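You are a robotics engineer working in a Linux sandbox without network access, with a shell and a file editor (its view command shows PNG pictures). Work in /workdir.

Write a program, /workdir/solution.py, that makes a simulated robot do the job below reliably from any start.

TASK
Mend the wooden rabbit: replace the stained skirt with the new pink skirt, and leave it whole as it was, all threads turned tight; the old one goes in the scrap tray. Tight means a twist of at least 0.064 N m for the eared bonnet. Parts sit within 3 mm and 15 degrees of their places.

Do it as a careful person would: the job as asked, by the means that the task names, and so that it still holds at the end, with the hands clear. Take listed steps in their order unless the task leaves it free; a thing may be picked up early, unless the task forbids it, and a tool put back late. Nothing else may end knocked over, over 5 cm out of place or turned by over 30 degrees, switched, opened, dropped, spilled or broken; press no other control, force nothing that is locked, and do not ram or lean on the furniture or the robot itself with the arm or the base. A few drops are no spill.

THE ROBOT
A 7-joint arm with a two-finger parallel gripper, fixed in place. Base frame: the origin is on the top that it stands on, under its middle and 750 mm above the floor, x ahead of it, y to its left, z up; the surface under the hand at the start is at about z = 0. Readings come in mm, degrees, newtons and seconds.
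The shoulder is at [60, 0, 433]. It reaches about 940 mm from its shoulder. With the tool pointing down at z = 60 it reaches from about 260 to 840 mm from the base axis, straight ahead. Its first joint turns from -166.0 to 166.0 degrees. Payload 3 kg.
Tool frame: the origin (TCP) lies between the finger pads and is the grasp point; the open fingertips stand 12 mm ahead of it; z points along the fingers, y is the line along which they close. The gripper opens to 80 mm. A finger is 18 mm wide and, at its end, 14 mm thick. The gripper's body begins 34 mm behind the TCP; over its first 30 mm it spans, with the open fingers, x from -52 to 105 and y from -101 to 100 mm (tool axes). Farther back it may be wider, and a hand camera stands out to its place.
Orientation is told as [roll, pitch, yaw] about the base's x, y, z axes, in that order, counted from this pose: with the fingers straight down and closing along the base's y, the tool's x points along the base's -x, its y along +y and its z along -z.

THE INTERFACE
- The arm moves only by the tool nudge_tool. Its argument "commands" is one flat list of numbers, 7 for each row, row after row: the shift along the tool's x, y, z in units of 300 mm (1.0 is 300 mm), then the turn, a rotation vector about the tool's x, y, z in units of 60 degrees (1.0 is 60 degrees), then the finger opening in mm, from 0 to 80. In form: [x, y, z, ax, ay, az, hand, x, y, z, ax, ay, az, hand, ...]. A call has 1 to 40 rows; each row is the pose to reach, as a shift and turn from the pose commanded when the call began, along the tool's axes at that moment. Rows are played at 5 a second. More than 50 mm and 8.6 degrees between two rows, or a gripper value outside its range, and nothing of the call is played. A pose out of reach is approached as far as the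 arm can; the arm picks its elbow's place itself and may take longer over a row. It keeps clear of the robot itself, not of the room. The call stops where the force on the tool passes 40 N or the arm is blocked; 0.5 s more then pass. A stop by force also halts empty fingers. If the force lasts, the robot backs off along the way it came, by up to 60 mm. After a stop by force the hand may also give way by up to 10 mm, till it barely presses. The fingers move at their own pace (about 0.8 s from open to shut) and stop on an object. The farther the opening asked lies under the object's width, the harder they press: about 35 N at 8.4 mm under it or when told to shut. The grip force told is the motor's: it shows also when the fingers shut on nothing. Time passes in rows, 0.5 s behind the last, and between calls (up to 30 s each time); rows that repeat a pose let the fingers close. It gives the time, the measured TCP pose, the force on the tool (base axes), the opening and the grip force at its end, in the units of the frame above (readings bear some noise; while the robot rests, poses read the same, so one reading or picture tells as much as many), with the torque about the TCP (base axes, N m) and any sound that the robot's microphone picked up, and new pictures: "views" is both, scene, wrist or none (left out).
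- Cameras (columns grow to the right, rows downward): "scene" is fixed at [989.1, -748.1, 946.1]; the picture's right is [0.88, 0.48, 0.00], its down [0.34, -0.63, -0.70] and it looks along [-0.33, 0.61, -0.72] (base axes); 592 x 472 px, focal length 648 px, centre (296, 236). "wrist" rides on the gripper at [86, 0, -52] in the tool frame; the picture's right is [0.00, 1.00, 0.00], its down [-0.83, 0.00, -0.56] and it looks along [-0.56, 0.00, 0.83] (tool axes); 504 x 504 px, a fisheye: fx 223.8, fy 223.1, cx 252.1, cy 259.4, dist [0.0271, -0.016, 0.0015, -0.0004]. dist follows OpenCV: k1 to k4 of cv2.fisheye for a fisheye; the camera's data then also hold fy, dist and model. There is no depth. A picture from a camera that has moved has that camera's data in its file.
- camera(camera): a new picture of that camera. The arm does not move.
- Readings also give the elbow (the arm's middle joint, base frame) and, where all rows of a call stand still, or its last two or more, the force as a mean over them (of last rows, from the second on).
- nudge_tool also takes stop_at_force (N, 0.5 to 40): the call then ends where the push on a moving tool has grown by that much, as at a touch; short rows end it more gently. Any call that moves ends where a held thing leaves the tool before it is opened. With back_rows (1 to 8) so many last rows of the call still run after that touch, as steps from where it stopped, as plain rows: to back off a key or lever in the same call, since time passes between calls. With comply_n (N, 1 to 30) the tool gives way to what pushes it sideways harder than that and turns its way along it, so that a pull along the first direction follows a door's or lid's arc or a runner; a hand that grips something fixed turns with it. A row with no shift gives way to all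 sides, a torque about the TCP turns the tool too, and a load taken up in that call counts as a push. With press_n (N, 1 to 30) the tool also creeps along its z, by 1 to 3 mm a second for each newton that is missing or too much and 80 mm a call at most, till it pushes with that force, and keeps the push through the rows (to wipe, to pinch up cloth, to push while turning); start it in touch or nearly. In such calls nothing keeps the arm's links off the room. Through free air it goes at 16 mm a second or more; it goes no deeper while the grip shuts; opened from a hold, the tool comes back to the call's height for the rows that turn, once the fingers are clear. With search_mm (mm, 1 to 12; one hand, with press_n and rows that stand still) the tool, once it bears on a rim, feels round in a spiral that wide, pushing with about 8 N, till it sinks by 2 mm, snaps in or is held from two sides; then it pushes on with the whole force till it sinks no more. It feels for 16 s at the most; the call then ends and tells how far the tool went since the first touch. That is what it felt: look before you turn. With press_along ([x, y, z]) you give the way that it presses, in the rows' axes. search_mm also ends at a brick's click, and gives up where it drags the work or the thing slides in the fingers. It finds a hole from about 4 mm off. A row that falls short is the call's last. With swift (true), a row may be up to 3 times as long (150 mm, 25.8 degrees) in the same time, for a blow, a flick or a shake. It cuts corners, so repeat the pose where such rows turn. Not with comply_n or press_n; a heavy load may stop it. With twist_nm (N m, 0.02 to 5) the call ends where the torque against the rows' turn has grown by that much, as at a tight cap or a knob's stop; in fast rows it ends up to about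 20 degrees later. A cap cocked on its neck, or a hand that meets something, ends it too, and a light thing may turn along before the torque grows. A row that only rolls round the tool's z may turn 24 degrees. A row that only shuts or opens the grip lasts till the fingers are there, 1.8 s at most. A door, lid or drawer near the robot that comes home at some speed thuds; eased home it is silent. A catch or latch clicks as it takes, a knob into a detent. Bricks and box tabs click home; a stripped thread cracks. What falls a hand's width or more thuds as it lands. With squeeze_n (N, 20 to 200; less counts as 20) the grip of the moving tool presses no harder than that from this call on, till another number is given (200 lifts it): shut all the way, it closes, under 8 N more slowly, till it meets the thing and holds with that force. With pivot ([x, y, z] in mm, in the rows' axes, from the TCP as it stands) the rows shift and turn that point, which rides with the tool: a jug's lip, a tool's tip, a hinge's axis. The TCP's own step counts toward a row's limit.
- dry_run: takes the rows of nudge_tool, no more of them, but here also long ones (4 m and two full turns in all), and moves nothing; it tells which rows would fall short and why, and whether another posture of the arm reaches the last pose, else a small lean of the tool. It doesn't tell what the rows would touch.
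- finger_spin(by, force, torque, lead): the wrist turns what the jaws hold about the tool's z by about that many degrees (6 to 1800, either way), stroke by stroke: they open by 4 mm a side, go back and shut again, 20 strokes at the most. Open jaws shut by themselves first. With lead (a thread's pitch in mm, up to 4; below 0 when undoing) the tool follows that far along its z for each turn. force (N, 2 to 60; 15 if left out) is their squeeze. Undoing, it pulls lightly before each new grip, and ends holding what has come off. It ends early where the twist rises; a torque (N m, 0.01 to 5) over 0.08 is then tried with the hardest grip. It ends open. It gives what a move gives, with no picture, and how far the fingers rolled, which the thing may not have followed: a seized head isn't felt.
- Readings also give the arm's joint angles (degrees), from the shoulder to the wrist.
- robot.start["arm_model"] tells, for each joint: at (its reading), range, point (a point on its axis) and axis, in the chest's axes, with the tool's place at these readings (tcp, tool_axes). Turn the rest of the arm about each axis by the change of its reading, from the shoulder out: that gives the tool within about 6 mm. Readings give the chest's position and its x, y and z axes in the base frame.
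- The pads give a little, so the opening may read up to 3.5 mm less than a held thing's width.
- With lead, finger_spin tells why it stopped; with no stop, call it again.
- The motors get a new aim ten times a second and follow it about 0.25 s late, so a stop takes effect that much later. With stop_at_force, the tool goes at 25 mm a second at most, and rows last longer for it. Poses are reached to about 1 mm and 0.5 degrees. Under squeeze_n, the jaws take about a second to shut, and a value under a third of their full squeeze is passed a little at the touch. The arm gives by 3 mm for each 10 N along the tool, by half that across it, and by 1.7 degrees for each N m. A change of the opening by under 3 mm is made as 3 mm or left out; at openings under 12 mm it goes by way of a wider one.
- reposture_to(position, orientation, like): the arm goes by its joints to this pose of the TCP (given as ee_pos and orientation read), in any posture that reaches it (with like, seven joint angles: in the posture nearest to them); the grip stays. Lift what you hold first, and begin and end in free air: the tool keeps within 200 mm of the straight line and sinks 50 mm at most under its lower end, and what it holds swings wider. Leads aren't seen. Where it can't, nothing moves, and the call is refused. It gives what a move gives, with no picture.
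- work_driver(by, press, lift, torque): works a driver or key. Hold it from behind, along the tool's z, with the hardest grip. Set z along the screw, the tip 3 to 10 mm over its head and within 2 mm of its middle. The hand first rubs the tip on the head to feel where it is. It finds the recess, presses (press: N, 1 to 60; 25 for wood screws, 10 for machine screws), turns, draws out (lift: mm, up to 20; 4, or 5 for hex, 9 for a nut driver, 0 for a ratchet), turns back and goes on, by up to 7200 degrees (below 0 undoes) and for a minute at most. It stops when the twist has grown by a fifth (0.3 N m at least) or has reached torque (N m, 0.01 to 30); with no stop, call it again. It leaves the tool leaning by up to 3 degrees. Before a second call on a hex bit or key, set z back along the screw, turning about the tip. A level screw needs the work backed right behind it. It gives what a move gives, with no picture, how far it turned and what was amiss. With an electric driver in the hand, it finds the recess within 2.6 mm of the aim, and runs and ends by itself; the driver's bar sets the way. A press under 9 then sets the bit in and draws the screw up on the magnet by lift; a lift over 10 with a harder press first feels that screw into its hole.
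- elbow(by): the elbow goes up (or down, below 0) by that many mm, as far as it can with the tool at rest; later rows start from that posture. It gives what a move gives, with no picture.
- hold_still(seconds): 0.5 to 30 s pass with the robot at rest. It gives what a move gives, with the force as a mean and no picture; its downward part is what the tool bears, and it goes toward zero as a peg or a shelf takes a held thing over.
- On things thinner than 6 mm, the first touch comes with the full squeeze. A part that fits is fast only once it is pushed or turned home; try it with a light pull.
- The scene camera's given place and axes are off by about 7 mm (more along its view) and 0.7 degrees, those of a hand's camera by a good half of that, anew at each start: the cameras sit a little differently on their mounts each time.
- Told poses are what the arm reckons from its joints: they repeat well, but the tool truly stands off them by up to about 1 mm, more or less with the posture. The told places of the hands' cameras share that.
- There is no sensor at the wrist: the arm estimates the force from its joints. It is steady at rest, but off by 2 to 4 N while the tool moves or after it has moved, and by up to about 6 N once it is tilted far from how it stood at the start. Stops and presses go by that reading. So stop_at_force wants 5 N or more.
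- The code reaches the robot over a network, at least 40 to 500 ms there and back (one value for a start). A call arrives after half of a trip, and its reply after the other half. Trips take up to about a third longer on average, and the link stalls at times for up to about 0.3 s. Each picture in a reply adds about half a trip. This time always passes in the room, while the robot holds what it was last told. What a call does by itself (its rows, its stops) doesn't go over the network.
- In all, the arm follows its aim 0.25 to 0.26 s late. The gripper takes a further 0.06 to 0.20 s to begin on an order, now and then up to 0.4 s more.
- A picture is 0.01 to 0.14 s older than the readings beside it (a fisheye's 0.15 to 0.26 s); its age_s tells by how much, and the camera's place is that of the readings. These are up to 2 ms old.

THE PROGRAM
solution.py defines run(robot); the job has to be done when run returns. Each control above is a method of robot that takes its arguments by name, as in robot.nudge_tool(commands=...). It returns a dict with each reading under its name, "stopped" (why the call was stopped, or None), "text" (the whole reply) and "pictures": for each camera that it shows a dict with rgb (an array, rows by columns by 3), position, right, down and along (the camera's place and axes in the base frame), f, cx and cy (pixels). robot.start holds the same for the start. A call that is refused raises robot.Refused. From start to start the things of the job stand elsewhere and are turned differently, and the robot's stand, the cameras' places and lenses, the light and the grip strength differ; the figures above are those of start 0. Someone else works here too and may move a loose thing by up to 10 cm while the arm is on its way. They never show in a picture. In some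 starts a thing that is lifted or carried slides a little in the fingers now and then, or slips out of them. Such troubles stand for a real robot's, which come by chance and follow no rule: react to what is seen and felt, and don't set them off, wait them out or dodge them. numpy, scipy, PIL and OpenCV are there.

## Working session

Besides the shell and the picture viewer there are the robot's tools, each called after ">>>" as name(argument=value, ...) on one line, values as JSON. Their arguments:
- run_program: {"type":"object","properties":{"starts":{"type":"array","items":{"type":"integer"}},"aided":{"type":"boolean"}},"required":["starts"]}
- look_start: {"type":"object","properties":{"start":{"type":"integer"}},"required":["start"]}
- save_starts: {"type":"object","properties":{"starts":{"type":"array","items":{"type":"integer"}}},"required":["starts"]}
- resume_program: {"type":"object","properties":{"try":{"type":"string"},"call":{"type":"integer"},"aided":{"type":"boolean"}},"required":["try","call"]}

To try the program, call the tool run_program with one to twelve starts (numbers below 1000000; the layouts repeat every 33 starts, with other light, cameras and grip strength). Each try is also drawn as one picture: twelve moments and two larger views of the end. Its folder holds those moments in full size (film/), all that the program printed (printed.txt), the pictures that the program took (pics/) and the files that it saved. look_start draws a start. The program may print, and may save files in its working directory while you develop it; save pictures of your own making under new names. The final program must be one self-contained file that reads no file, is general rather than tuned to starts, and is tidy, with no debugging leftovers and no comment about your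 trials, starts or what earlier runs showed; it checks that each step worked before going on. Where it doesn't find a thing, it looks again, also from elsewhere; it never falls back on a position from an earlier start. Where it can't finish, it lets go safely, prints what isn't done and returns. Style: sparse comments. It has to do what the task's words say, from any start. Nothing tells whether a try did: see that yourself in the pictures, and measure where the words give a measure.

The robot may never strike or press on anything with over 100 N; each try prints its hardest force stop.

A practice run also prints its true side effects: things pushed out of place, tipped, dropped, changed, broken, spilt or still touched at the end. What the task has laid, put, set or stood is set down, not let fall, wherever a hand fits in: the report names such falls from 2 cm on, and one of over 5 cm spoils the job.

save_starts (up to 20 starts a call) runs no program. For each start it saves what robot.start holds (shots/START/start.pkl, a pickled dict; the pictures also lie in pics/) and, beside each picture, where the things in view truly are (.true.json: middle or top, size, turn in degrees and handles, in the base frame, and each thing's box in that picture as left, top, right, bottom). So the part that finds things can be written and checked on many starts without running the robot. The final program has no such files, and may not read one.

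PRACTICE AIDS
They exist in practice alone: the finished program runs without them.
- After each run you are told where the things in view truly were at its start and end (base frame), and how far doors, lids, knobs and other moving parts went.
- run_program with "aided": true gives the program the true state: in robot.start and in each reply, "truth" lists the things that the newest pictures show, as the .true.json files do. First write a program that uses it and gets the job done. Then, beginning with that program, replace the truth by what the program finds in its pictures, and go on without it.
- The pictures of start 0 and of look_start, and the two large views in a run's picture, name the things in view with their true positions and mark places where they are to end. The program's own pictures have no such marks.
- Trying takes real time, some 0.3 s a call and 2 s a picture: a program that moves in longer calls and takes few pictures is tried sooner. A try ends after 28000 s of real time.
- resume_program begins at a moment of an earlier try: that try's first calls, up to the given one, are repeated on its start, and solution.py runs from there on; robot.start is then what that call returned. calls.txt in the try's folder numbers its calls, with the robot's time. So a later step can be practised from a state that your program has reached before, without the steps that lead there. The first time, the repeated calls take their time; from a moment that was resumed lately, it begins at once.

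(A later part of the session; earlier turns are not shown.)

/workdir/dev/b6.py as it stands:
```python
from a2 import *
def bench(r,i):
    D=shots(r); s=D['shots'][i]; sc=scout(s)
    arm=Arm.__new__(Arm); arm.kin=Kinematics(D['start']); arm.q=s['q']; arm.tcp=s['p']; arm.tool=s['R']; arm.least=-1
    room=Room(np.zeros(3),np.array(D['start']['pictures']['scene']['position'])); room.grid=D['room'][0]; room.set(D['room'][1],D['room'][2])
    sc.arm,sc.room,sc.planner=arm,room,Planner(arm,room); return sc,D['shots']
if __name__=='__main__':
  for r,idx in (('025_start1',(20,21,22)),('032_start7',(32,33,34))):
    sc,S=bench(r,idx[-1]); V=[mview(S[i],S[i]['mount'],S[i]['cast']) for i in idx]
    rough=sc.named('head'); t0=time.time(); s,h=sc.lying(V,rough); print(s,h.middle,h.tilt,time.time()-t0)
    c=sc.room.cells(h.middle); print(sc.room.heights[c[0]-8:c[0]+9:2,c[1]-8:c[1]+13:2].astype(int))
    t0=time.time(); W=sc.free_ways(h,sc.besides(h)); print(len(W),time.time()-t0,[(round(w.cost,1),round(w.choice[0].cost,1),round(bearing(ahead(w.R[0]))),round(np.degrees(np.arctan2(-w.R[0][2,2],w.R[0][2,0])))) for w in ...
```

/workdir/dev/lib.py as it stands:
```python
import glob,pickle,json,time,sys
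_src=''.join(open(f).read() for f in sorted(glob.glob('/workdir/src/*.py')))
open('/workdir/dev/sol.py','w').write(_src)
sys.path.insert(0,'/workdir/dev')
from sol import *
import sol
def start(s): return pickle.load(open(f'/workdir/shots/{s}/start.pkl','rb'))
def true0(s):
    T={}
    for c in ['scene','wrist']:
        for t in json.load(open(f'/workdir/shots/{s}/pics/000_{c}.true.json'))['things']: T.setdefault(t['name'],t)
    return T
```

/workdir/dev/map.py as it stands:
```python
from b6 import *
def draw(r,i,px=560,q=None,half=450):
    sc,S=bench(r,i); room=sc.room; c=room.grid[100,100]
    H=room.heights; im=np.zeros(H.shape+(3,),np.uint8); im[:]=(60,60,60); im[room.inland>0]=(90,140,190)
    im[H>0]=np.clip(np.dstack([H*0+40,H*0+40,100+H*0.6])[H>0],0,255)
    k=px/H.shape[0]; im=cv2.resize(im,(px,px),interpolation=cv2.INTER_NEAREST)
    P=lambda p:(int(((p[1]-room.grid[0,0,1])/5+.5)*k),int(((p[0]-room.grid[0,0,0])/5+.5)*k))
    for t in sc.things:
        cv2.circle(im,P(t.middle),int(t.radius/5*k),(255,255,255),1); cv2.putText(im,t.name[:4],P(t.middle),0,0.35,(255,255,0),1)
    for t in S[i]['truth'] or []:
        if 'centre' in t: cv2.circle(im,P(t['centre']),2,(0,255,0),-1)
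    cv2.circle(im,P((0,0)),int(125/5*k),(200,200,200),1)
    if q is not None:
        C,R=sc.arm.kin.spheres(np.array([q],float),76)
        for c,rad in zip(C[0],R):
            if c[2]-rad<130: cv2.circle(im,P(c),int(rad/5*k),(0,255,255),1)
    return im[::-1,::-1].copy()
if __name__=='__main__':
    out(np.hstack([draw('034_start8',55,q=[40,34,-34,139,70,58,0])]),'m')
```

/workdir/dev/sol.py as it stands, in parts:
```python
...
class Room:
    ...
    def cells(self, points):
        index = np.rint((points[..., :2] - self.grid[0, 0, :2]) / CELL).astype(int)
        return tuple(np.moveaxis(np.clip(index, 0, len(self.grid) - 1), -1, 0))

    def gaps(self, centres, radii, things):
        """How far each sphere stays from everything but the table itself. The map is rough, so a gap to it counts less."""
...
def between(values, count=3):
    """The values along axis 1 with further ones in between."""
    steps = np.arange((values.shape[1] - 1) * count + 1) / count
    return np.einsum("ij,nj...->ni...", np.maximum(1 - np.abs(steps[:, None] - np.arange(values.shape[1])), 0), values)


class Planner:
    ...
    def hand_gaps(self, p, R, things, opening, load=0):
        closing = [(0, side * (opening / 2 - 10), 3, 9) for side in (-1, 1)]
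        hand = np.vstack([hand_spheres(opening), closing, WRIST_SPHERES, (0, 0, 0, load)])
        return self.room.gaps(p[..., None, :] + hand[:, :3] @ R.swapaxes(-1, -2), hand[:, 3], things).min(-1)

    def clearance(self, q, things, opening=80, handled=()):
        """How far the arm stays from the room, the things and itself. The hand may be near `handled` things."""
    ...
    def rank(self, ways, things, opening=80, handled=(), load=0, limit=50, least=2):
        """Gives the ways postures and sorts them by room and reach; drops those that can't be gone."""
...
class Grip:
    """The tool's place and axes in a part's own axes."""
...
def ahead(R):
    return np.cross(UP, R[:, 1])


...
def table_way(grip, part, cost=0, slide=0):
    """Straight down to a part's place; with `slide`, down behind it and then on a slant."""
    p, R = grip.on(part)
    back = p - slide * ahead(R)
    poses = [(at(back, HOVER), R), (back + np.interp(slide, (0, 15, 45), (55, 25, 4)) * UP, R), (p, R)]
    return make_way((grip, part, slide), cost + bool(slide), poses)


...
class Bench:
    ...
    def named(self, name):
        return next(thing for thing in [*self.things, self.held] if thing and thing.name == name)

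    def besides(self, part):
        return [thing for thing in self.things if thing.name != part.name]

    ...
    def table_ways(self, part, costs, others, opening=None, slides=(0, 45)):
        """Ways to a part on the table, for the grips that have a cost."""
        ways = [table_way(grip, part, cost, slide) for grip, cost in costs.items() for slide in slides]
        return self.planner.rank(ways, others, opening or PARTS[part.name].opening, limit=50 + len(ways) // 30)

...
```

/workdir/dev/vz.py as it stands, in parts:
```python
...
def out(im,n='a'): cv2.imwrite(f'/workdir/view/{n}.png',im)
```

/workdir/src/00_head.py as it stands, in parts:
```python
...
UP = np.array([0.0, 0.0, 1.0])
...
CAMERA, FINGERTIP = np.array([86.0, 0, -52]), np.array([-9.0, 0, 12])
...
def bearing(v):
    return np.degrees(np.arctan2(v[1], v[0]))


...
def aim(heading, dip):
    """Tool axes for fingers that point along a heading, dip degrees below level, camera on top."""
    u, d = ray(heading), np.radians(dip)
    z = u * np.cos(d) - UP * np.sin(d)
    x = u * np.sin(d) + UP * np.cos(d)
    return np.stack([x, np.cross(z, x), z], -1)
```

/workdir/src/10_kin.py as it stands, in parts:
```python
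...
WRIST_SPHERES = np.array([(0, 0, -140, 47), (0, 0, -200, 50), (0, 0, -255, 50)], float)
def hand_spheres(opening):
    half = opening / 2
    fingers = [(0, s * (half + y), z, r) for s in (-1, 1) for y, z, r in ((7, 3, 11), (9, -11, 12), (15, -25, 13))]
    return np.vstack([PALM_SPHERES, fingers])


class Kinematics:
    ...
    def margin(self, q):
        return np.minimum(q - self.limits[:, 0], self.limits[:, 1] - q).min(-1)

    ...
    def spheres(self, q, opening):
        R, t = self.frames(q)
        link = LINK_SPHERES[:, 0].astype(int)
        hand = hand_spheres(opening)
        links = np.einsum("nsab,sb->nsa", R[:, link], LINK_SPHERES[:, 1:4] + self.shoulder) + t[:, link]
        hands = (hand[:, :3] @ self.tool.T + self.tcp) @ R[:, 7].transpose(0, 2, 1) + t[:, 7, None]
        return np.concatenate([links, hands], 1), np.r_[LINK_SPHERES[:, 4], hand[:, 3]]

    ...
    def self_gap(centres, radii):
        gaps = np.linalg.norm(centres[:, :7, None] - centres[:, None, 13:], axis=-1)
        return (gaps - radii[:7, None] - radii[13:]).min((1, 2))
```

```bash
cd /workdir/dev; cat > t4.py <<'E'
from map import *
ims=[]
for r in ('063_start15','041_start15','063_start48'):
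    sc,S=bench(r,10); room=sc.room; pink=sc.named('pink skirt'); others=sc.besides(pink)
    c=room.cells(pink.p); H=room.heights[c[0]-30:c[0]+40,c[1]-20:c[1]+50]
    im=cv2.applyColorMap(np.uint8(np.clip(H*1.5,0,255)),cv2.COLORMAP_JET); im[H==0]=60; im=cv2.resize(im,(420,420),interpolation=cv2.INTER_NEAREST); cv2.circle(im,(20*6+3,30*6+3),33,(255,255,255),1); ims.append(im)
    tools=[aim(side,dip) for side in range(0,360,3) for dip in (40,47,52,56,60,66)]
    hooks=[Grip(39*UP+3*ahead(R)-R@FINGERTIP,R) for R in tools]
    W=[table_way(g,pink,0,s) for g in hooks for s in (0,15,45)]
    p,R=np.array([w.p for w in W]),np.array([w.R for w in W])
    g=sc.planner.hand_gaps(between(p),between(R),others,60).min(1); k=np.argsort(-g)[:6]
    print(r,[(round(g[i],1),round(bearing(ahead(R[i,0]))),round(np.degrees(np.arcsin(-R[i,0,2,2]))),W[i].choice[2]) for i in k])
    i=k[0]; hand=np.vstack([hand_spheres(60),WRIST_SPHERES]); C=p[i,-1]+hand[:,:3]@R[i,0].T
    for P in between(p[i:i+1])[0]:
        C=P+hand[:,:3]@R[i,0].T; G=room.gaps(C,hand[:,3],others); j=np.argsort(G)[:2]; print('   ',P.round(),[(int(x),C[x].round().tolist(),round(G[x],1)) for x in j])
    print('  reach ways',len(sc.table_ways(pink,dict.fromkeys(hooks,0),others,60)))
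out(np.hstack(ims),'m')
E
timeout 280 python t4.py; grep -n "def out" -A4 dv.py lib.py
```

```text
063_start15 [(np.float64(3.6), -102, 52, 15), (np.float64(3.1), -102, 56, 15), (np.float64(3.0), -105, 56, 15), (np.float64(1.8), -99, 52, 15), (np.float64(1.2), -99, 56, 15), (np.float64(1.2), -96, 52, 15)]
    [147. 237. 150.] [(12, [74.0, 287.0, 193.0], np.float64(10.8)), (13, [79.0, 311.0, 216.0], np.float64(21.6))]
    [147. 237. 126.] [(12, [74.0, 287.0, 169.0], np.float64(10.8)), (0, [235.0, 253.0, 169.0], np.float64(19.2))]
    [147. 237. 103.] [(12, [74.0, 287.0, 145.0], np.float64(10.8)), (23, [111.0, 243.0, 100.0], np.float64(11.1))]
    [147. 237.  79.] [(14, [161.0, 303.0, 99.0], np.float64(8.3)), (12, [74.0, 287.0, 122.0], np.float64(9.3))]
    [146. 232.  71.] [(12, [73.0, 282.0, 113.0], np.float64(6.1)), (23, [110.0, 238.0, 68.0], np.float64(6.2))]
    [145. 228.  62.] [(12, [72.0, 277.0, 105.0], np.float64(3.8)), (23, [109.0, 233.0, 60.0], np.float64(4.2))]
    [144. 223.  54.] [(12, [71.0, 272.0, 97.0], np.float64(3.6)), (10, [98.0, 266.0, 97.0], np.float64(5.2))]
  reach ways 0
041_start15 [(np.float64(3.0), -104, 56, 15), (np.float64(2.8), -101, 56, 15), (np.float64(2.5), -101, 52, 15), (np.float64(2.3), -98, 52, 15), (np.float64(1.5), -101, 60, 15), (np.float64(1.4), -104, 60, 15)]
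    [148. 236. 150.] [(0, [235.0, 245.0, 195.0], np.float64(15.5)), (1, [240.0, 268.0, 220.0], np.float64(30.6))]
    [148. 236. 126.] [(0, [235.0, 245.0, 171.0], np.float64(13.2)), (23, [111.0, 243.0, 124.0], np.float64(21.0))]
    [148. 236. 103.] [(23, [111.0, 243.0, 100.0], np.float64(11.4)), (0, [235.0, 245.0, 147.0], np.float64(11.5))]
    [148. 236.  79.] [(12, [76.0, 285.0, 124.0], np.float64(8.6)), (10, [102.0, 279.0, 124.0], np.float64(9.8))]
    [147. 231.  71.] [(12, [74.0, 280.0, 115.0], np.float64(5.5)), (23, [110.0, 239.0, 68.0], np.float64(6.5))]
    [145. 226.  62.] [(12, [73.0, 276.0, 107.0], np.float64(3.4)), (23, [109.0, 234.0, 60.0], np.float64(4.6))]
    [144. 221.  54.] [(12, [72.0, 271.0, 99.0], np.float64(3.0)), (0, [231.0, 231.0, 99.0], np.float64(3.8))]
  reach ways 23
063_start48 [(np.float64(3.5), -103, 56, 15), (np.float64(3.3), -100, 52, 15), (np.float64(3.0), -103, 52, 15), (np.float64(2.8), -103, 60, 15), (np.float64(2.7), -100, 56, 15), (np.float64(1.9), -97, 52, 15)]
    [149. 236. 150.] [(0, [236.0, 248.0, 195.0], np.float64(17.7)), (1, [241.0, 271.0, 220.0], np.float64(33.2))]
    [149. 236. 126.] [(0, [236.0, 248.0, 171.0], np.float64(15.3)), (23, [113.0, 243.0, 124.0], np.float64(20.7))]
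    [149. 236. 103.] [(23, [113.0, 243.0, 100.0], np.float64(11.0)), (0, [236.0, 248.0, 147.0], np.float64(13.7))]
    [149. 236.  79.] [(12, [76.0, 284.0, 124.0], np.float64(9.6)), (10, [102.0, 278.0, 124.0], np.float64(9.8))]
    [148. 232.  71.] [(23, [112.0, 238.0, 68.0], np.float64(6.1)), (12, [75.0, 279.0, 115.0], np.float64(6.7))]
    [147. 227.  62.] [(23, [110.0, 233.0, 60.0], np.float64(4.3)), (12, [74.0, 274.0, 107.0], np.float64(5.6))]
    [146. 222.  54.] [(24, [109.0, 236.0, 63.0], np.float64(4.5)), (0, [232.0, 233.0, 99.0], np.float64(5.5))]
  reach ways 30
```

```bash
cd /workdir/dev; cat > t5.py <<'E'
from map import *
for r in ('063_start15','041_start15'):
    sc,S=bench(r,10); room=sc.room; pink=sc.named('pink skirt'); others=sc.besides(pink)
    tools=[aim(side,dip) for side in range(0,360,3) for dip in (40,47,52,56,60,66)]
    hooks=[Grip(39*UP+3*ahead(R)-R@FINGERTIP,R) for R in tools]
    W=[table_way(g,pink,0,s) for g in hooks for s in (0,15,45)]
    for least in (2,0,-3,-8,-30):
        X=sc.planner.rank(W,others,60,limit=140,least=least); print(r,least,len(X))
        if X:
            w=X[0]; C,R=sc.arm.kin.spheres(w.q,60); G=room.gaps(C[:,4:21],R[4:21],others)-5; i,j=np.unravel_index(G.argmin(),G.shape)
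            print('   ',round(w.cost,1),w.q[-1].round(),'clear',sc.planner.clearance(w.q,others,60).round(),'arm',G.min().round(),'sphere',j+4,C[i,j+4].round(),R[j+4],'self',sc.arm.kin.self_gap(C,R).round(),'margin',sc.arm.kin.margin(w.q).round())
E
timeout 280 python t5.py; ls -t /workdir/view | head -3; ls -t /workdir/dev/*.png | head -2; grep -n "def out" -A4 *.py | head
```

```text
063_start15 2 0
063_start15 0 13
    20.9 [ 69.  33.   3. 148. -12.  42.   2.] clear [11.  4.  1.] arm 2.0 sphere 15 [ 81. 309. 268.] 52.0 self [110.  92.  77.] margin [22. 26. 26.]
063_start15 -3 56
    16.7 [ 94.  33. -16. 152.  14.  35. -15.] clear [11.  6. -3.] arm -3.0 sphere 15 [ 62. 319. 257.] 52.0 self [99. 82. 66.] margin [19. 23. 22.]
063_start15 -8 442
    16.7 [ 67.  32.   3. 152. -12.  35.   4.] clear [11.  2. -4.] arm -4.0 sphere 15 [ 83. 291. 274.] 52.0 self [99. 82. 66.] margin [19. 23. 22.]
063_start15 -30 751
    12.7 [ 82.  40. -24. 147.  64.  61. -13.] clear [-27. -27. -30.] arm -30.0 sphere 20 [246. 236. 139.] 47.0 self [107. 115.  80.] margin [24. 32. 27.]
041_start15 2 23
    15.8 [ 65.  30.   3. 155. -15.  30.   5.] clear [20. 10.  3.] arm 16.0 sphere 15 [ 82. 288. 303.] 52.0 self [90. 73. 58.] margin [16. 20. 19.]
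041_start15 0 69
    15.8 [ 65.  30.   3. 155. -15.  30.   5.] clear [20. 10.  3.] arm 16.0 sphere 15 [ 82. 288. 303.] 52.0 self [90. 73. 58.] margin [16. 20. 19.]
041_start15 -3 149
    15.8 [ 65.  30.   3. 155. -15.  30.   5.] clear [20. 10.  3.] arm 16.0 sphere 15 [ 82. 288. 303.] 52.0 self [90. 73. 58.] margin [16. 20. 19.]
041_start15 -8 823
    15.8 [ 65.  30.   3. 155. -15.  30.   5.] clear [20. 10.  3.] arm 16.0 sphere 15 [ 82. 288. 303.] 52.0 self [90. 73. 58.] margin [16. 20. 19.]
041_start15 -30 813
    14.8 [ 82.  40. -24. 147.  63.  61. -13.] clear [-27. -27. -29.] arm -29.0 sphere 20 [246. 237. 139.] 47.0 self [108. 117.  81.] margin [24. 32. 27.]
m.png
a241.png
n.png
/workdir/dev/o.png
shape.py:35:def outline2(sk):
shape.py-36-    found, cross = [], cv2.getStructuringElement(cv2.MORPH_CROSS, (3, 3)); self=sk
shape.py-37-    for colour in np.unique(self.colour[self.mine]):
shape.py-38-        patch = (self.colour == colour) & self.mine
shape.py-39-        beside = cv2.erode(np.where(self.colour == colour, 1e6, np.minimum(self.depth, 1e5)), cross)
--
sol.py:444:    def outline(self):
sol.py-445-        """Points where a colour ends: their places, outward normals in the picture, and owners."""
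sol.py-446-        found, cross = [], cv2.getStructuringElement(cv2.MORPH_CROSS, (3, 3))
sol.py-447-        for colour in np.unique(self.colour[self.mine]):
```

```bash
cd /workdir; ls; wc -l src/*.py; cat dev/mk.sh; cat src/50_ways.py
```

```text
dev
pics
runs
shots
solution.py
src
src_v1
start0
view
    69 src/00_head.py
   105 src/10_kin.py
   124 src/12_shapes.py
    83 src/15_view.py
   236 src/17_fit.py
   168 src/20_arm.py
    95 src/30_room.py
   128 src/40_plan.py
   136 src/50_ways.py
   243 src/60_bench.py
   271 src/70_look.py
   403 src/80_job.py
  2061 total
#!/bin/bash
# mk.sh [final | extra.py ...]
cd /workdir; if [ "$1" = final ]; then cat src/*.py > solution.py; else cat src/*.py dev/tail.py "$@" > solution.py; fi; python -m py_compile solution.py; rm -rf __pycache__


# ---------------------------------------------------------------- grips and ways

ROD, ABOVE, HOVER, TRAY_FLOOR, BAND_OPENING, HOOK_OPENING, BODICE_DEPTH = 171, 217, 150, 4, 60, 33, 34
ORDER = ("pink skirt", "bodice", "collar", "head", "bonnet")
ANY_SIDE = range(0, 360, 6)


@dataclass
class Handling:
    """How a part is handled on the rod: `dips` gives the TCP's height over its foot for each dip of the fingers."""
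    seat: float
    width: float
    opening: float
    sides: list
    dips: dict
    skew_cost: float
    waist: float
    safe_tilt: float


def about(*angles):
    return [side + angle for side in (0, 180) for angle in angles]


PARTS = {
    "stained skirt": Handling(22, 54.7, 76, ANY_SIDE, {20: 21}, 0, waist=21, safe_tilt=38),
    "pink skirt": Handling(22, 54.7, 76, ANY_SIDE, {33: 21}, 0, waist=21, safe_tilt=38),
    "bodice": Handling(72, 49.5, 72, about(-10, 0, 10, 75, 90, 105), {40: 28}, 3, waist=27, safe_tilt=24),
    "collar": Handling(110, 43, 66, ANY_SIDE, {45: 15.5}, 0, waist=5, safe_tilt=40),
    "head": Handling(120, 44, 70, about(-30, -15, 0, 15, 30), dict.fromkeys((45, 60, 75, 90), 21.5), 0.7, waist=21, safe_tilt=14),
    "bonnet": Handling(161, 6, 50, about(90), {90: 39}, 0, waist=15, safe_tilt=42)}


@dataclass(eq=False)
class Grip:
    """The tool's place and axes in a part's own axes."""
    p: np.ndarray
    R: np.ndarray
    cost: float = 0
    opening: float = 76

    @staticmethod
    def of(part, p, R):
        return Grip((p - part.p) @ part.R, part.R.T @ R)

    def on(self, part):
        return part.p + part.R @ self.p, part.R @ self.R


def rod_grips(name):
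    """The grips for a part on the rod. The head is best held from above, with its face toward the camera."""
    part = PARTS[name]
    for side, (dip, height) in product(part.sides, part.dips.items()):
        blind = name == "head" and abs(wrap(side)) > 90
        skew = min(part.skew_cost * (wrap(side, 180) / 20) ** 2, 3)
        yield Grip(height * UP, aim(side, dip), skew + (max(part.dips) - dip) / 15 + 3 * blind)


GRIPS = {name: list(rod_grips(name)) for name in PARTS}


def ahead(R):
    return np.cross(UP, R[:, 1])


def lowest(dip):
    """The TCP's height at which the hand meets the table."""
    return np.interp(dip, (20, 30, 34, 38, 60, 90, 116, 120), (34.4, 23.9, 19.3, 15.5, 15.1, 13, 16, 22))


def landing(part, grip, dips=range(21, 121, 2)):
    """The held part's most nearly upright pose on the table, with its cost, among the hand's dips."""
    options = []
    for dip in dips:
        pose = part.resting(np.zeros(3), aim(0, dip) @ grip.R.T)
        drop = max(lowest(dip) - grip.on(pose)[0][2], 0)
        lean = pose.tilt / PARTS[part.name].safe_tilt
        options.append((drop + min(3 * lean ** 2, 7 + lean / 2), pose.shift(drop * UP)))
    return min(options, key=lambda option: option[0])


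def free_grips(part, cramped):
    """Grips on a part that lies or stands anyhow, to set it down again as nearly upright as can be.

    In a cramped place it is also taken askew, with the fingertips, and with the fingers no wider open than they must be."""
    handling, lying = PARTS[part.name], 25 < part.tilt < 155
    squares = bearing(part.R[:, 2]) + np.array(about(-12, 0, 12)) if lying else part.facing + np.array(handling.sides)
    p = part.p + part.R[:, 2] * (handling.dips[90] if part.name == "bonnet" and not lying else handling.waist)
    extras = [(6, 0), (6, -12), (6, 12)] if cramped else [(-3 * lying, 0)]
    points, grips = SURFACES[part.name] @ part.R.T + part.p, []
    shallowest = 10 if "skirt" in part.name and not lying else 16  # fingertips on a cone's near side squeeze it away
    for heading, dip, (back, roll) in product(ANY_SIDE if cramped else squares, (33, 45, 55, 65, 78, 90, 100, 110, 117), extras):
        R = aim(heading, dip) @ turn(roll * UP)
        spots = (points - p) @ R
        back = max(back, (lowest(dip) + abs(roll) / 1.5 + points[:, 2].min() + 1 - p[2]) / -R[2, 2], -32 - spots[:, 2].min())
        width = 2 * np.abs(spots[np.abs(spots[:, 0]) < 14, 1]).max()
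        if back < shallowest and (width < 70 or not cramped):
            grip, skew = Grip.of(part, p - back * R[:, 2], R), np.abs(wrap(heading - squares)).min() * (part.name != "head")
            cost = landing(part, grip, range(21, 121, 4))[0] + (max(back, 0) / 8) ** 2 + 5 * abs(R[:, 1] @ part.R[:, 2])
            grips.append(replace(grip, cost=cost + skew / 5, opening=min(6 * np.ceil(width / 6) + 10, 76) if cramped else 76))
    return grips


def make_way(choice, cost, poses):
    return Way(choice, cost, *(np.array(column) for column in zip(*poses)))


def table_way(grip, part, cost=0, slide=0):
    """Straight down to a part's place; with `slide`, down behind it and then on a slant."""
    p, R = grip.on(part)
    back = p - slide * ahead(R)
    poses = [(at(back, HOVER), R), (back + np.interp(slide, (0, 15, 45), (55, 25, 4)) * UP, R), (p, R)]
    return make_way((grip, part, slide), cost + bool(slide), poses)


def rod_way(name, grip, stand, facing, window=0, cost=0):
    """From a lookout behind the rod, over it, and down to the part's seat.

    For the bonnet the hand goes on to roll a quarter turn to either side of the angle `window`."""
    seat = PARTS[name].seat
    p, R = grip.on(Thing(name, at(stand.p, seat), facing))
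    top = at(p, max(ABOVE, p[2] - seat + ROD + 7))
    poses = [(top - (70 if R[2, 2] > -0.9 else 60) * ahead(R), R), (top, R)]
    if name == "bonnet":
        poses += [(p, turn(angle * UP) @ R) for angle in (0, window, window - 90, window, window + 90)]
    elif name == "pink skirt":
        # Steeply held, the camera would meet the rod: the hand swivels flat about the pads on the way down.
        flat = turn(R[:, 1] * (np.degrees(np.arcsin(-R[2, 2])) - 20))
        pads = at(p, seat + 12.5)
        low = pads + flat @ (p - pads)
        poses += [(at(p, 135), R), (at(low, 95), flat @ R), (low, flat @ R)]
    else:
        poses += [((top + p) / 2, R), (p, R)]
    return make_way((grip, facing, window), cost + grip.cost, poses)
```

```bash
cd /workdir; cat src/40_plan.py; cat dev/t3.py; cat /tmp/ev2.py
```

```text
# ---------------------------------------------------------------- choosing postures

@dataclass
class Way:
    """Poses for the hand to follow from free air, with the arm's postures along them."""
    choice: object
    cost: float
    p: np.ndarray
    R: np.ndarray
    q: np.ndarray = None


def tightness(gap):
    return 8 * np.exp(-np.maximum(gap, 0) / 10)


def between(values, count=3):
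    """The values along axis 1 with further ones in between."""
    steps = np.arange((values.shape[1] - 1) * count + 1) / count
    return np.einsum("ij,nj...->ni...", np.maximum(1 - np.abs(steps[:, None] - np.arange(values.shape[1])), 0), values)


class Planner:
    def __init__(self, arm, room):
        self.arm, self.kin, self.room, self.failed = arm, arm.kin, room, []

    def shunned(self, q):
        """The cost of postures like those of a way that has failed."""
        return sum(9 * np.exp(-np.abs(q - old.q)[..., :6].max((-1, -2)) / 20) for old in self.failed if old.q.shape == q.shape[-2:])

    def hand_gaps(self, p, R, things, opening, load=0):
        closing = [(0, side * (opening / 2 - 10), 3, 9) for side in (-1, 1)]
        hand = np.vstack([hand_spheres(opening), closing, WRIST_SPHERES, (0, 0, 0, load)])
        return self.room.gaps(p[..., None, :] + hand[:, :3] @ R.swapaxes(-1, -2), hand[:, 3], things).min(-1)

    def clearance(self, q, things, opening=80, handled=()):
        """How far the arm stays from the room, the things and itself. The hand may be near `handled` things."""
        centres, radii = self.kin.spheres(q, opening)
        links, hand = slice(4, len(LINK_SPHERES)), slice(len(LINK_SPHERES), None)
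        arm = self.room.gaps(centres[:, links], radii[links], [*things, *handled])
        return np.min([np.minimum(arm, centres[:, links, 2] - radii[links]).min(1) - 5,
                       self.room.gaps(centres[:, hand], radii[hand], things).min(1),
                       self.kin.self_gap(centres, radii)], 0)

    def rank(self, ways, things, opening=80, handled=(), load=0, limit=50, least=2):
        """Gives the ways postures and sorts them by room and reach; drops those that can't be gone."""
        if not ways:
            return []
        costs, p, R = (np.array([getattr(way, key) for way in ways], float) for key in ("cost", "p", "R"))
        wrists = np.linalg.norm(p - 215 * R[..., 2] - self.kin.shoulder, axis=-1)
        strain = np.exp((wrists.max(1) - 690) / 30) + np.exp((280 - wrists.min(1)) / 50)
        picks = np.argsort(costs + strain)[:25 * limit]
        costs[picks] += 2 * tightness(2.5 * self.hand_gaps(p[picks], R[picks], [], opening).min(1))  # clutter is known least
        gaps = self.hand_gaps(between(p[picks]), between(R[picks]), things, opening, load).min(1)
        order = np.argsort((costs + strain)[picks] + tightness(gaps) + 1e6 * (gaps <= least))[:min(limit, (gaps > least).sum())]
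        if not len(order):
            return []
        count, mid, picks = p.shape[1], p.shape[1] // 2, picks[order]
        seeds = np.concatenate([self.kin.seeds(p[picks, mid]), np.tile(self.arm.q, (len(picks), 1, 1))], 1)
        picks, gaps = np.repeat(picks, seeds.shape[1]), np.repeat(gaps[order], seeds.shape[1])
        q = np.zeros((len(picks), count, 7))
        q[:, mid], good = self.kin.inverse(p[picks, mid], R[picks, mid], seeds.reshape(-1, 7), settle=22)
        for i in [*range(mid + 1, count), *range(mid - 1, -1, -1), None]:
            picks, gaps, q = picks[good], gaps[good], q[good]
            if not len(picks):
                return []
            if i is not None:
                q[:, i], good = self.kin.inverse(p[picks, i], R[picks, i], q[:, i - np.sign(i - mid)])
        gaps = np.minimum(gaps, self.clearance(q.reshape(-1, 7), things, opening, handled).reshape(-1, count).min(1))
        margins = self.kin.margin(q).min(1)
        costs = (costs[picks] + tightness(gaps) + 8 * np.exp(-margins / 7) + np.abs(q[:, 0] - self.arm.q)[:, :6].max(1) / 120
                 + np.abs(np.diff(q[..., :6], axis=1)).max(-1, initial=0).sum(1) / 150 + self.shunned(q))
        return [replace(ways[picks[i]], cost=costs[i], p=p[picks[i]], R=R[picks[i]], q=q[i])
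                for i in np.argsort(costs) if gaps[i] > least and margins[i] > min(least + 1, 3)]

    def clashes(self, parts, ways):
        """What it costs to have each of the poses of a part standing in each of the ways."""
        places, gaps = np.array([part.middle[:2] for part in parts]), []
        for way in ways:
            centres, radii = self.kin.spheres(way.q, 76)
            spheres = np.vstack([np.c_[centres.reshape(-1, 3), np.tile(radii, len(way.q))], (*way.p[-1], 30)])
            spheres = spheres[spheres[:, 2] - spheres[:, 3] < 100]
            level = np.maximum(np.linalg.norm(places[:, None] - spheres[:, :2], axis=-1) - parts[0].radius, 0)
            gaps.append((np.hypot(level, np.maximum(spheres[:, 2] - parts[0].height, 0)) - spheres[:, 3]).min(1, initial=99))
        return (tightness(np.array(gaps)) + 25 * (np.array(gaps) < 4)).T

    def route(self, goal, things, load, inland):
        """Postures that lead clear of everything to the goal, or None.

        A load reaches that far round the TCP; it is kept about `inland` mm inside the bare table."""
        begin = self.arm.q

        def room_at(q):
            """The gap to everything, the tool's height, and how far it is inside the bare table."""
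            tcp = self.kin.forward(q)[0]
            gap = np.minimum(self.clearance(q, things), self.room.gaps(tcp, load, things))
            return np.stack([gap, tcp[:, 2], self.room.inland[self.room.cells(tcp)]], -1)

        def length(a, b):
            return np.linalg.norm(a - b, axis=-1)

        def clear(a, b):
            q = np.linspace(a, b, 27, axis=-2)[..., 1:-1, :].reshape(-1, 7)
            gap = np.min(at_ends[:, :1] - 1 + 0.25 * length(q, ends[:, None]), 0)
            room = room_at(q)
            return ((room[:, 0] >= np.minimum(gap, 20)) & (room[:, 1:] >= wanted).all(1)).reshape(-1, 25).all(1)

        ends = np.array([begin, goal])
        at_ends = room_at(ends)
        wanted = np.minimum((95, inland), at_ends[:, 1:].min(0) - 10)
        if clear(begin, goal)[0]:
            return [goal]
        spread = np.linspace(8, 45, 300)[:, None] * np.random.default_rng(0).normal(size=(3, 300, 7))
        vias = np.vstack([(begin + goal) / 2 + spread[0], begin + spread[1] / 2, goal + spread[2] / 2])
        vias = np.clip(vias, self.kin.limits[:, 0] + 8, self.kin.limits[:, 1] - 8)
        vias = vias[(room_at(vias) >= (35, 105, wanted[1])).all(1)]
        vias = vias[np.argsort(length(begin, vias) + length(vias, goal))[:250]]
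        if not len(vias):
            return None
        outward, inward = clear(begin, vias), clear(vias, goal)
        if (outward & inward).any():
            return [vias[outward & inward][0], goal]
        first, second = (vias[i] for i in np.nonzero(outward[:, None] & inward))
        picks = np.argsort(length(begin, first) + 2 * length(first, second) + length(second, goal))[:250]
        picks = picks[clear(first[picks], second[picks])] if len(picks) else picks
        return [first[picks[0]], second[picks[0]], goal] if len(picks) else None
from map import *
import glob,os
def info(W):
    if not W: return 'none'
    w=W[0]; g=w.choice[0]; return '%4.1f(%d) s%d head %.0f dip %.0f roll %.0f'%(w.cost,len(W),w.choice[2],bearing(ahead(w.R[0])),np.degrees(np.arctan2(-w.R[0][2,2],w.R[0][2,0])),np.degrees(np.arcsin(g.R[2,1])))
for r in sorted(glob.glob('/workdir/runs/0[3456]*_start*'))[::-1]:
    r=os.path.basename(r); lay=int(r.split('start')[1])%33
    if lay not in (15,) or r<'039': continue
    try: sc,S=bench(r,10)
    except Exception as e: continue
    if len(sc.stack)<6 or len(sc.loose)<2: continue
    pink=sc.named('pink skirt'); t=time.time(); W=sc.pink_steps(); t=time.time()-t
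    print(lay,r,pink.p.round(),info(W[0]),'%.0fs'%t,'| drag',info(sc.drag_ways(pink,sc.besides(pink))),flush=True)
import sys; sys.path.insert(0,'/workdir/dev')
from map import *
import glob,os
done=set()
for r in sorted(glob.glob('/workdir/runs/0[456]*_start*'))[::-1]:
    r=os.path.basename(r); lay=int(r.split('start')[1])%33
    if lay in done: continue
    try: sc,S=bench(r,12)
    except Exception as e: continue
    if len(sc.stack)<6 or len(sc.loose)<2: continue
    done.add(lay); line=[]
    info=lambda W:'%4.1f'%W[0].cost if W else 'none'
    W=sc.pink_steps(); line.append('pink '+info(W[0])+(' s%d'%W[0][0].choice[2] if W[0] else '')+('' if len(W)==1 else ' free'))
    for name in ('stained skirt','pink skirt','bodice','collar','head'):
        line.append(name[:4]+' '+info(sc.rod_ways(sc.named(name))))
    line.append('bonn '+'/'.join(info(sc.rod_ways(sc.named('bonnet'),[g])) for g in GRIPS['bonnet']))
    print('%2d'%lay,'  '.join(line),flush=True)
```

```bash
cd /workdir; cat src/60_bench.py
```

```text
# ---------------------------------------------------------------- where things are, and where they can go

def cheapest(ways):
    return sorted(ways, key=lambda way: way.cost)


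def distinct(ways):
    """The cheapest way for each choice."""
    return cheapest({way.choice: way for way in cheapest(ways)[::-1]}.values())


def anneal(costs, clashes, chains=150):
    """Seeks one option for each step so that their costs and clashes sum up low.

    Tells for each option of the first step what it adds to the later steps' costs, at best."""
    random = np.random.default_rng(0)
    picks = [random.integers(len(options), size=chains) for options in costs]
    both = {**clashes, **{(j, i): clash.T for (i, j), clash in clashes.items()}}

    def clashing(step):
        return sum((clash[picks[i]] for (i, j), clash in both.items() if j == step), np.zeros((chains, len(costs[step]))))

    for heat, step in product(np.geomspace(6, 0.05, 30), range(len(costs))):
        totals = costs[step] + clashing(step)
        picks[step] = (totals - heat * random.gumbel(size=totals.shape)).argmin(1)
    later = sum(options[pick] for options, pick in zip(costs[1:], picks[1:]))
    later = later + sum(clash[picks[i], picks[j]] for (i, j), clash in clashes.items() if i)
    extras = (later[:, None] + clashing(0)).min(0)
    return extras - extras.min()


class Bench:
    """The rabbit as it stands (`stack`), the things on the table (`loose`) and the part in the hand.

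    `wrong` is the lowest part that has to come off the rod, `wanted` are ways that a loose part has to be moved out of."""

    def __init__(self, arm, room):
        self.arm, self.room, self.planner = arm, room, Planner(arm, room)
        self.stack, self.loose, self.wanted, self.held, self.grip, self.wrong = [], [], [], None, None, None

    @property
    def stand(self):
        return self.stack[0]

    @property
    def things(self):
        return self.stack + self.loose

    def named(self, name):
        return next(thing for thing in [*self.things, self.held] if thing and thing.name == name)

    def besides(self, part):
        return [thing for thing in self.things if thing.name != part.name]

    def scrap_heap(self):
        """The stained skirt where it is to end."""
        return Thing("stained skirt", at(self.named("tray").p, TRAY_FLOOR))

    def floor(self, p):
        """The point under p on the table, in the tray or on the stand's base."""
        return at(p, TRAY_FLOOR * (self.named("tray").footprint(p) < 0) + 9 * (self.stand.footprint(p) < 0))

    def rod_ways(self, part, grips=None, spins=(0,)):
        """Ways to the part's seat. A round part may be spun from the way it should face."""
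        facing = part.facing if part in self.stack else self.stand.facing
        windows = range(-90, 91, 30) if part.name == "bonnet" else (0,)
        ways = [rod_way(part.name, grip, self.stand, facing + spin, window, 6 * (spin and part.name == "collar"))
                for grip in grips or GRIPS[part.name] for spin in spins for window in windows]
        for way in ways:  # a part that slips should not land by the table's edge
            behind = self.stand.p - np.outer((70, 150), ahead(way.R[0]))
            way.cost += 2 * np.exp(-self.room.brink[self.room.cells(behind)] / 50).sum()
        others = [thing for thing in self.loose if thing.name != part.name]
        return self.planner.rank(ways, others, PARTS[part.name].opening, self.stack, least=0 if grips else 2)

    def table_ways(self, part, costs, others, opening=None):
        """Ways to a part on the table, for the grips that have a cost."""
        ways = [table_way(grip, part, cost, slide) for grip, cost in costs.items() for slide in (0, 15, 45)]
        return self.planner.rank(ways, others, opening or PARTS[part.name].opening, limit=70 + len(ways) // 30)

    def free_ways(self, part, others):
        """Ways to a part however it lies. Cramped grips are the last resort, after dragging it clear."""
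        ways = []
        for cramped in (False, True):
            if cramped and (ways and ways[0].cost < 10 or self.drag_ways(part, others)):
                break
            grips = free_grips(part, cramped)
            for opening in {grip.opening for grip in grips}:
                costs = {grip: grip.cost + (76 - opening) / 8 for grip in grips if grip.opening == opening}
                ways = cheapest(ways + self.table_ways(part, costs, others, opening))
        return ways

    def onward_ways(self, part):
        """For each grip, its ways to the rod."""
        onward = {}
        for way in self.rod_ways(part):
            onward.setdefault(way.choice[0], []).append(way)
        return onward

    def fit_ways(self, part, others, onward):
        """Ways to an upright part with a grip that also takes it onto the rod."""
        if part.tilt > 1 or not onward:
            return []
        if part.name == "pink skirt":
            return self.table_ways(part, dict.fromkeys(GRIPS[part.name], 0), others)
        costs = {grip: ways[0].cost for grip, ways in onward.items()}
        ways = self.table_ways(part, {**dict.fromkeys(GRIPS[part.name] * (part.name == "collar"), 12), **costs}, others)
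        for way in ways:
            way.cost += min((np.abs(rod.q[0] - way.q[0])[:6].max() for rod in onward.get(way.choice[0], ())), default=0) / 120
        return cheapest(ways)

    def drag_ways(self, part, others):
        """Ways to pull an upright skirt to a more open place, with the fingertips hooked round its band."""
        if "skirt" not in part.name or part.tilt > 1:
            return []
        tools = [aim(side, dip) for side in range(0, 360, 3) for dip in (40, 47, 52, 56, 60, 66)]
        hooks = {Grip(39 * UP + 3 * ahead(R) - R @ FINGERTIP, R): 0 for R in tools}
        reaches, ways = {way.choice[0]: way for way in self.table_ways(part, hooks, others, BAND_OPENING)[::-1]}, []
        for heading in range(0, 360, 15):
            track = part.p + np.outer((0, 20, 40, 60), ray(heading))
            gaps, space = self.room.gaps(track + 5 * UP, part.radius, others), self.room.gaps(track + 70 * UP, 0, [self.stand])
            inland = self.room.inland[self.room.cells(track[-1])]
            if gaps.min() > min(gaps[0] - 1, 6) and space[-1] > space[0] + 15 and inland > part.radius:
                for (grip, reach), spin in product(reaches.items(), range(-30, 31, 6)):
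                    goal = Thing(part.name, track[-1], part.facing + spin)
                    away = table_way(grip, goal)
                    if max(ray(heading) @ ahead(way.R[0]) for way in (reach, away)) < -0.15:
                        ways.append(Way((grip, goal, reach.choice[2]), reach.cost - space[-1] / 10,
                                        np.vstack([reach.p, away.p[::-1]]), np.vstack([reach.R, away.R])))
        return self.planner.rank(ways, others, BAND_OPENING)

    def tray_ways(self, part, grip):
        """Ways to set the part into the tray; the hand may have to be steeper than it holds the part."""
        tray, ways = self.named("tray"), []
        for dip in (45, 55, 70, 90):
            cost, pose = landing(part, grip, [dip])
            for heading in ANY_SIDE if pose.tilt < PARTS[part.name].safe_tilt else ():
                ways.append(table_way(grip, pose.copy().shift(at(tray.p, TRAY_FLOOR), turn(heading * UP)), cost / 2))
        return self.planner.rank(ways, self.besides(part), 64, load=part.radius)

    def parking_ways(self, part, grip, others):
        """Ways to bare places, from different sides and spread over the table."""
        others, opening = [*others, self.scrap_heap()], PARTS[part.name].opening
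        places, space = self.room.grid[::2, ::2], self.room.inland[::2, ::2] - part.radius
        beside = np.min([thing.footprint(places) for thing in others], 0) - part.radius
        costs = (tightness(beside) + tightness(space - 4)) / 2 + 3 * np.exp(-space / 35)
        costs += np.linalg.norm(places - self.stand.p, axis=-1) / 200
        costs += sum(9 * (np.linalg.norm(places - at(old.p[-1], 0), axis=-1) < 30) for old in self.planner.failed)
        free = (space > 4) & (beside > 8)
        picks = np.argsort(costs[free])[:1500]
        places, costs, upright = places[free][picks], costs[free][picks], landing(part, grip)[1]
        poses = [upright.copy().shift(0, turn(heading * UP)) for heading in range(0, 360, 10)]
        gaps = np.array([self.planner.hand_gaps(places + p, R, others, opening) for p, R in map(grip.on, poses)])
        options = np.argwhere(gaps > 2)[np.argsort((costs + tightness(gaps))[gaps > 2])]
        keys = np.c_[places[options[:, 1], :2], 10 * options[:, 0]]
        coarse, fine = (np.sort(np.unique(keys // size, axis=0, return_index=True)[1]) for size in ((40, 40, 120), (20, 20, 40)))
        options = options[list(dict.fromkeys([*coarse[:160], *fine]))[:240]]
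        ways = [table_way(grip, poses[i].copy().shift(places[j]), costs[j]) for i, j in options]
        return self.planner.rank(ways, others, opening, load=part.radius, limit=240)

    def laying_ways(self, part, grip):
        """Ways to lay the part on its side so that the next grip can stand it up."""
        ways, tried, others = [], [], self.besides(part)
        for way in self.foresee(self.parking_ways(part, grip, others)):
            pose = way.choice[1]
            lying = part.resting(at(pose.middle, 0), aim(bearing(pose.R[:, 2]), 0))
            if len(tried) < 30 and len(ways) < 9 and all(
                    np.linalg.norm(lying.p - old.p) > 40 or lying.R[:, 2] @ old.R[:, 2] < 0.8 for old in tried):
                tried.append(lying)
                ways += [replace(way, cost=way.cost + then.cost) for then in self.free_ways(lying, others)[:1]]
        return cheapest(ways)

    def regrip_ways(self, part, grip):
        """Ways to set the part down where it can be taken with a better grip."""
        pose, others = landing(part, grip)[1], self.besides(part)
        if pose.tilt > PARTS[part.name].safe_tilt:
            return self.laying_ways(part, grip)
        rods = distinct(self.rod_ways(part))
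        if not rods:
            return []
        best = rods[0].choice[0]
        spins = {round(bearing(ahead(best.R)) - bearing(ahead(rod.choice[0].R))): rod.cost for rod in rods[::-1]}
        spins = dict.fromkeys(range(0, 360, 20), 0) if part.name in ROUND else spins
        ways = []
        for then, (spin, cost) in product(distinct(self.foresee(self.parking_ways(part, best, others))), spins.items()):
            goal = then.choice[1]
            spun = turn((goal.facing + spin - stood_up(pose).facing) * UP)
            ways.append(table_way(grip, pose.copy().shift(at(goal.p, 0), spun), then.cost + cost))
        return self.planner.rank(ways, others, 76, load=part.radius, limit=120)

    def pink_steps(self):
        """The ways to take the pink skirt once the rod is bare; if it is hemmed in, also those to shift it."""
        pink = self.named("pink skirt")
        others = [self.stand, self.scrap_heap(), *(thing for thing in self.loose if thing is not pink)]
        ways = self.table_ways(pink, dict.fromkeys(GRIPS[pink.name], 0), others)
        return [ways] if ways else [self.free_ways(pink, others), self.parking_ways(pink, GRIPS[pink.name][0], others)]

    def legs(self, part):
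        """The ways to a part, and those to where it is to go."""
        here = self.rod_ways(part) if part in self.stack else self.free_ways(part, self.besides(part))
        if part.name == "stained skirt":
            return [here, self.tray_ways(part, GRIPS[part.name][0])]
        return [here] if part in self.stack else [here, self.rod_ways(part)]

    def obstacle(self, part, movable):
        """The one of the movable parts, if any, that has to be moved before the part can be."""
        self.wanted = []
        for other in [] if all(self.legs(part)) else [other for other in movable if other is not part]:
            self.loose.remove(other)
            legs = self.legs(part)
            self.loose.append(other)
            if all(legs):
                self.wanted = legs
                return other

    def foresee(self, ways):
        """Adds to ways that park the held part what its place will cost the steps to come."""
        due = self.stack[self.stack.index(self.wrong):] if self.wrong in self.stack else []
        if not ways or not (due or self.wanted):
            return ways
        steps, parks = [ways, *self.wanted], [0]
        for part in due[::-1]:
            steps.append(self.rod_ways(part))
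            if steps[-1] and part is not self.wrong:
                parks.append(len(steps))
                steps.append(self.parking_ways(part, steps[-1][0].choice[0], self.stack[:self.stack.index(part)] + self.loose))
        if due and self.wrong.name == "stained skirt":
            steps += [self.tray_ways(self.wrong, GRIPS[self.wrong.name][0]), *self.pink_steps(), self.rod_ways(self.named("pink skirt"))]
        steps = [distinct(step) for step in steps]
        clashes = {(i, j): self.planner.clashes([way.choice[1] for way in steps[i]], steps[j])
                   for i in parks for j in range(i + 1, len(steps)) if steps[i] and steps[j]}
        extras = anneal([np.array([way.cost for way in step] or [0]) for step in steps], clashes)
        extras = dict(zip((way.choice for way in steps[0]), extras))
        return cheapest(replace(way, cost=way.cost + extras[way.choice]) for way in ways)


def stood_up(pose, level=0):
    """The part as it stands once it has rocked onto its foot."""
    axis = pose.R[:, 2]
    upright = Thing(pose.name, at(pose.p, level))
    upright.R = turn(unit(np.cross(axis, UP)) * pose.tilt) @ pose.R
    return upright
```

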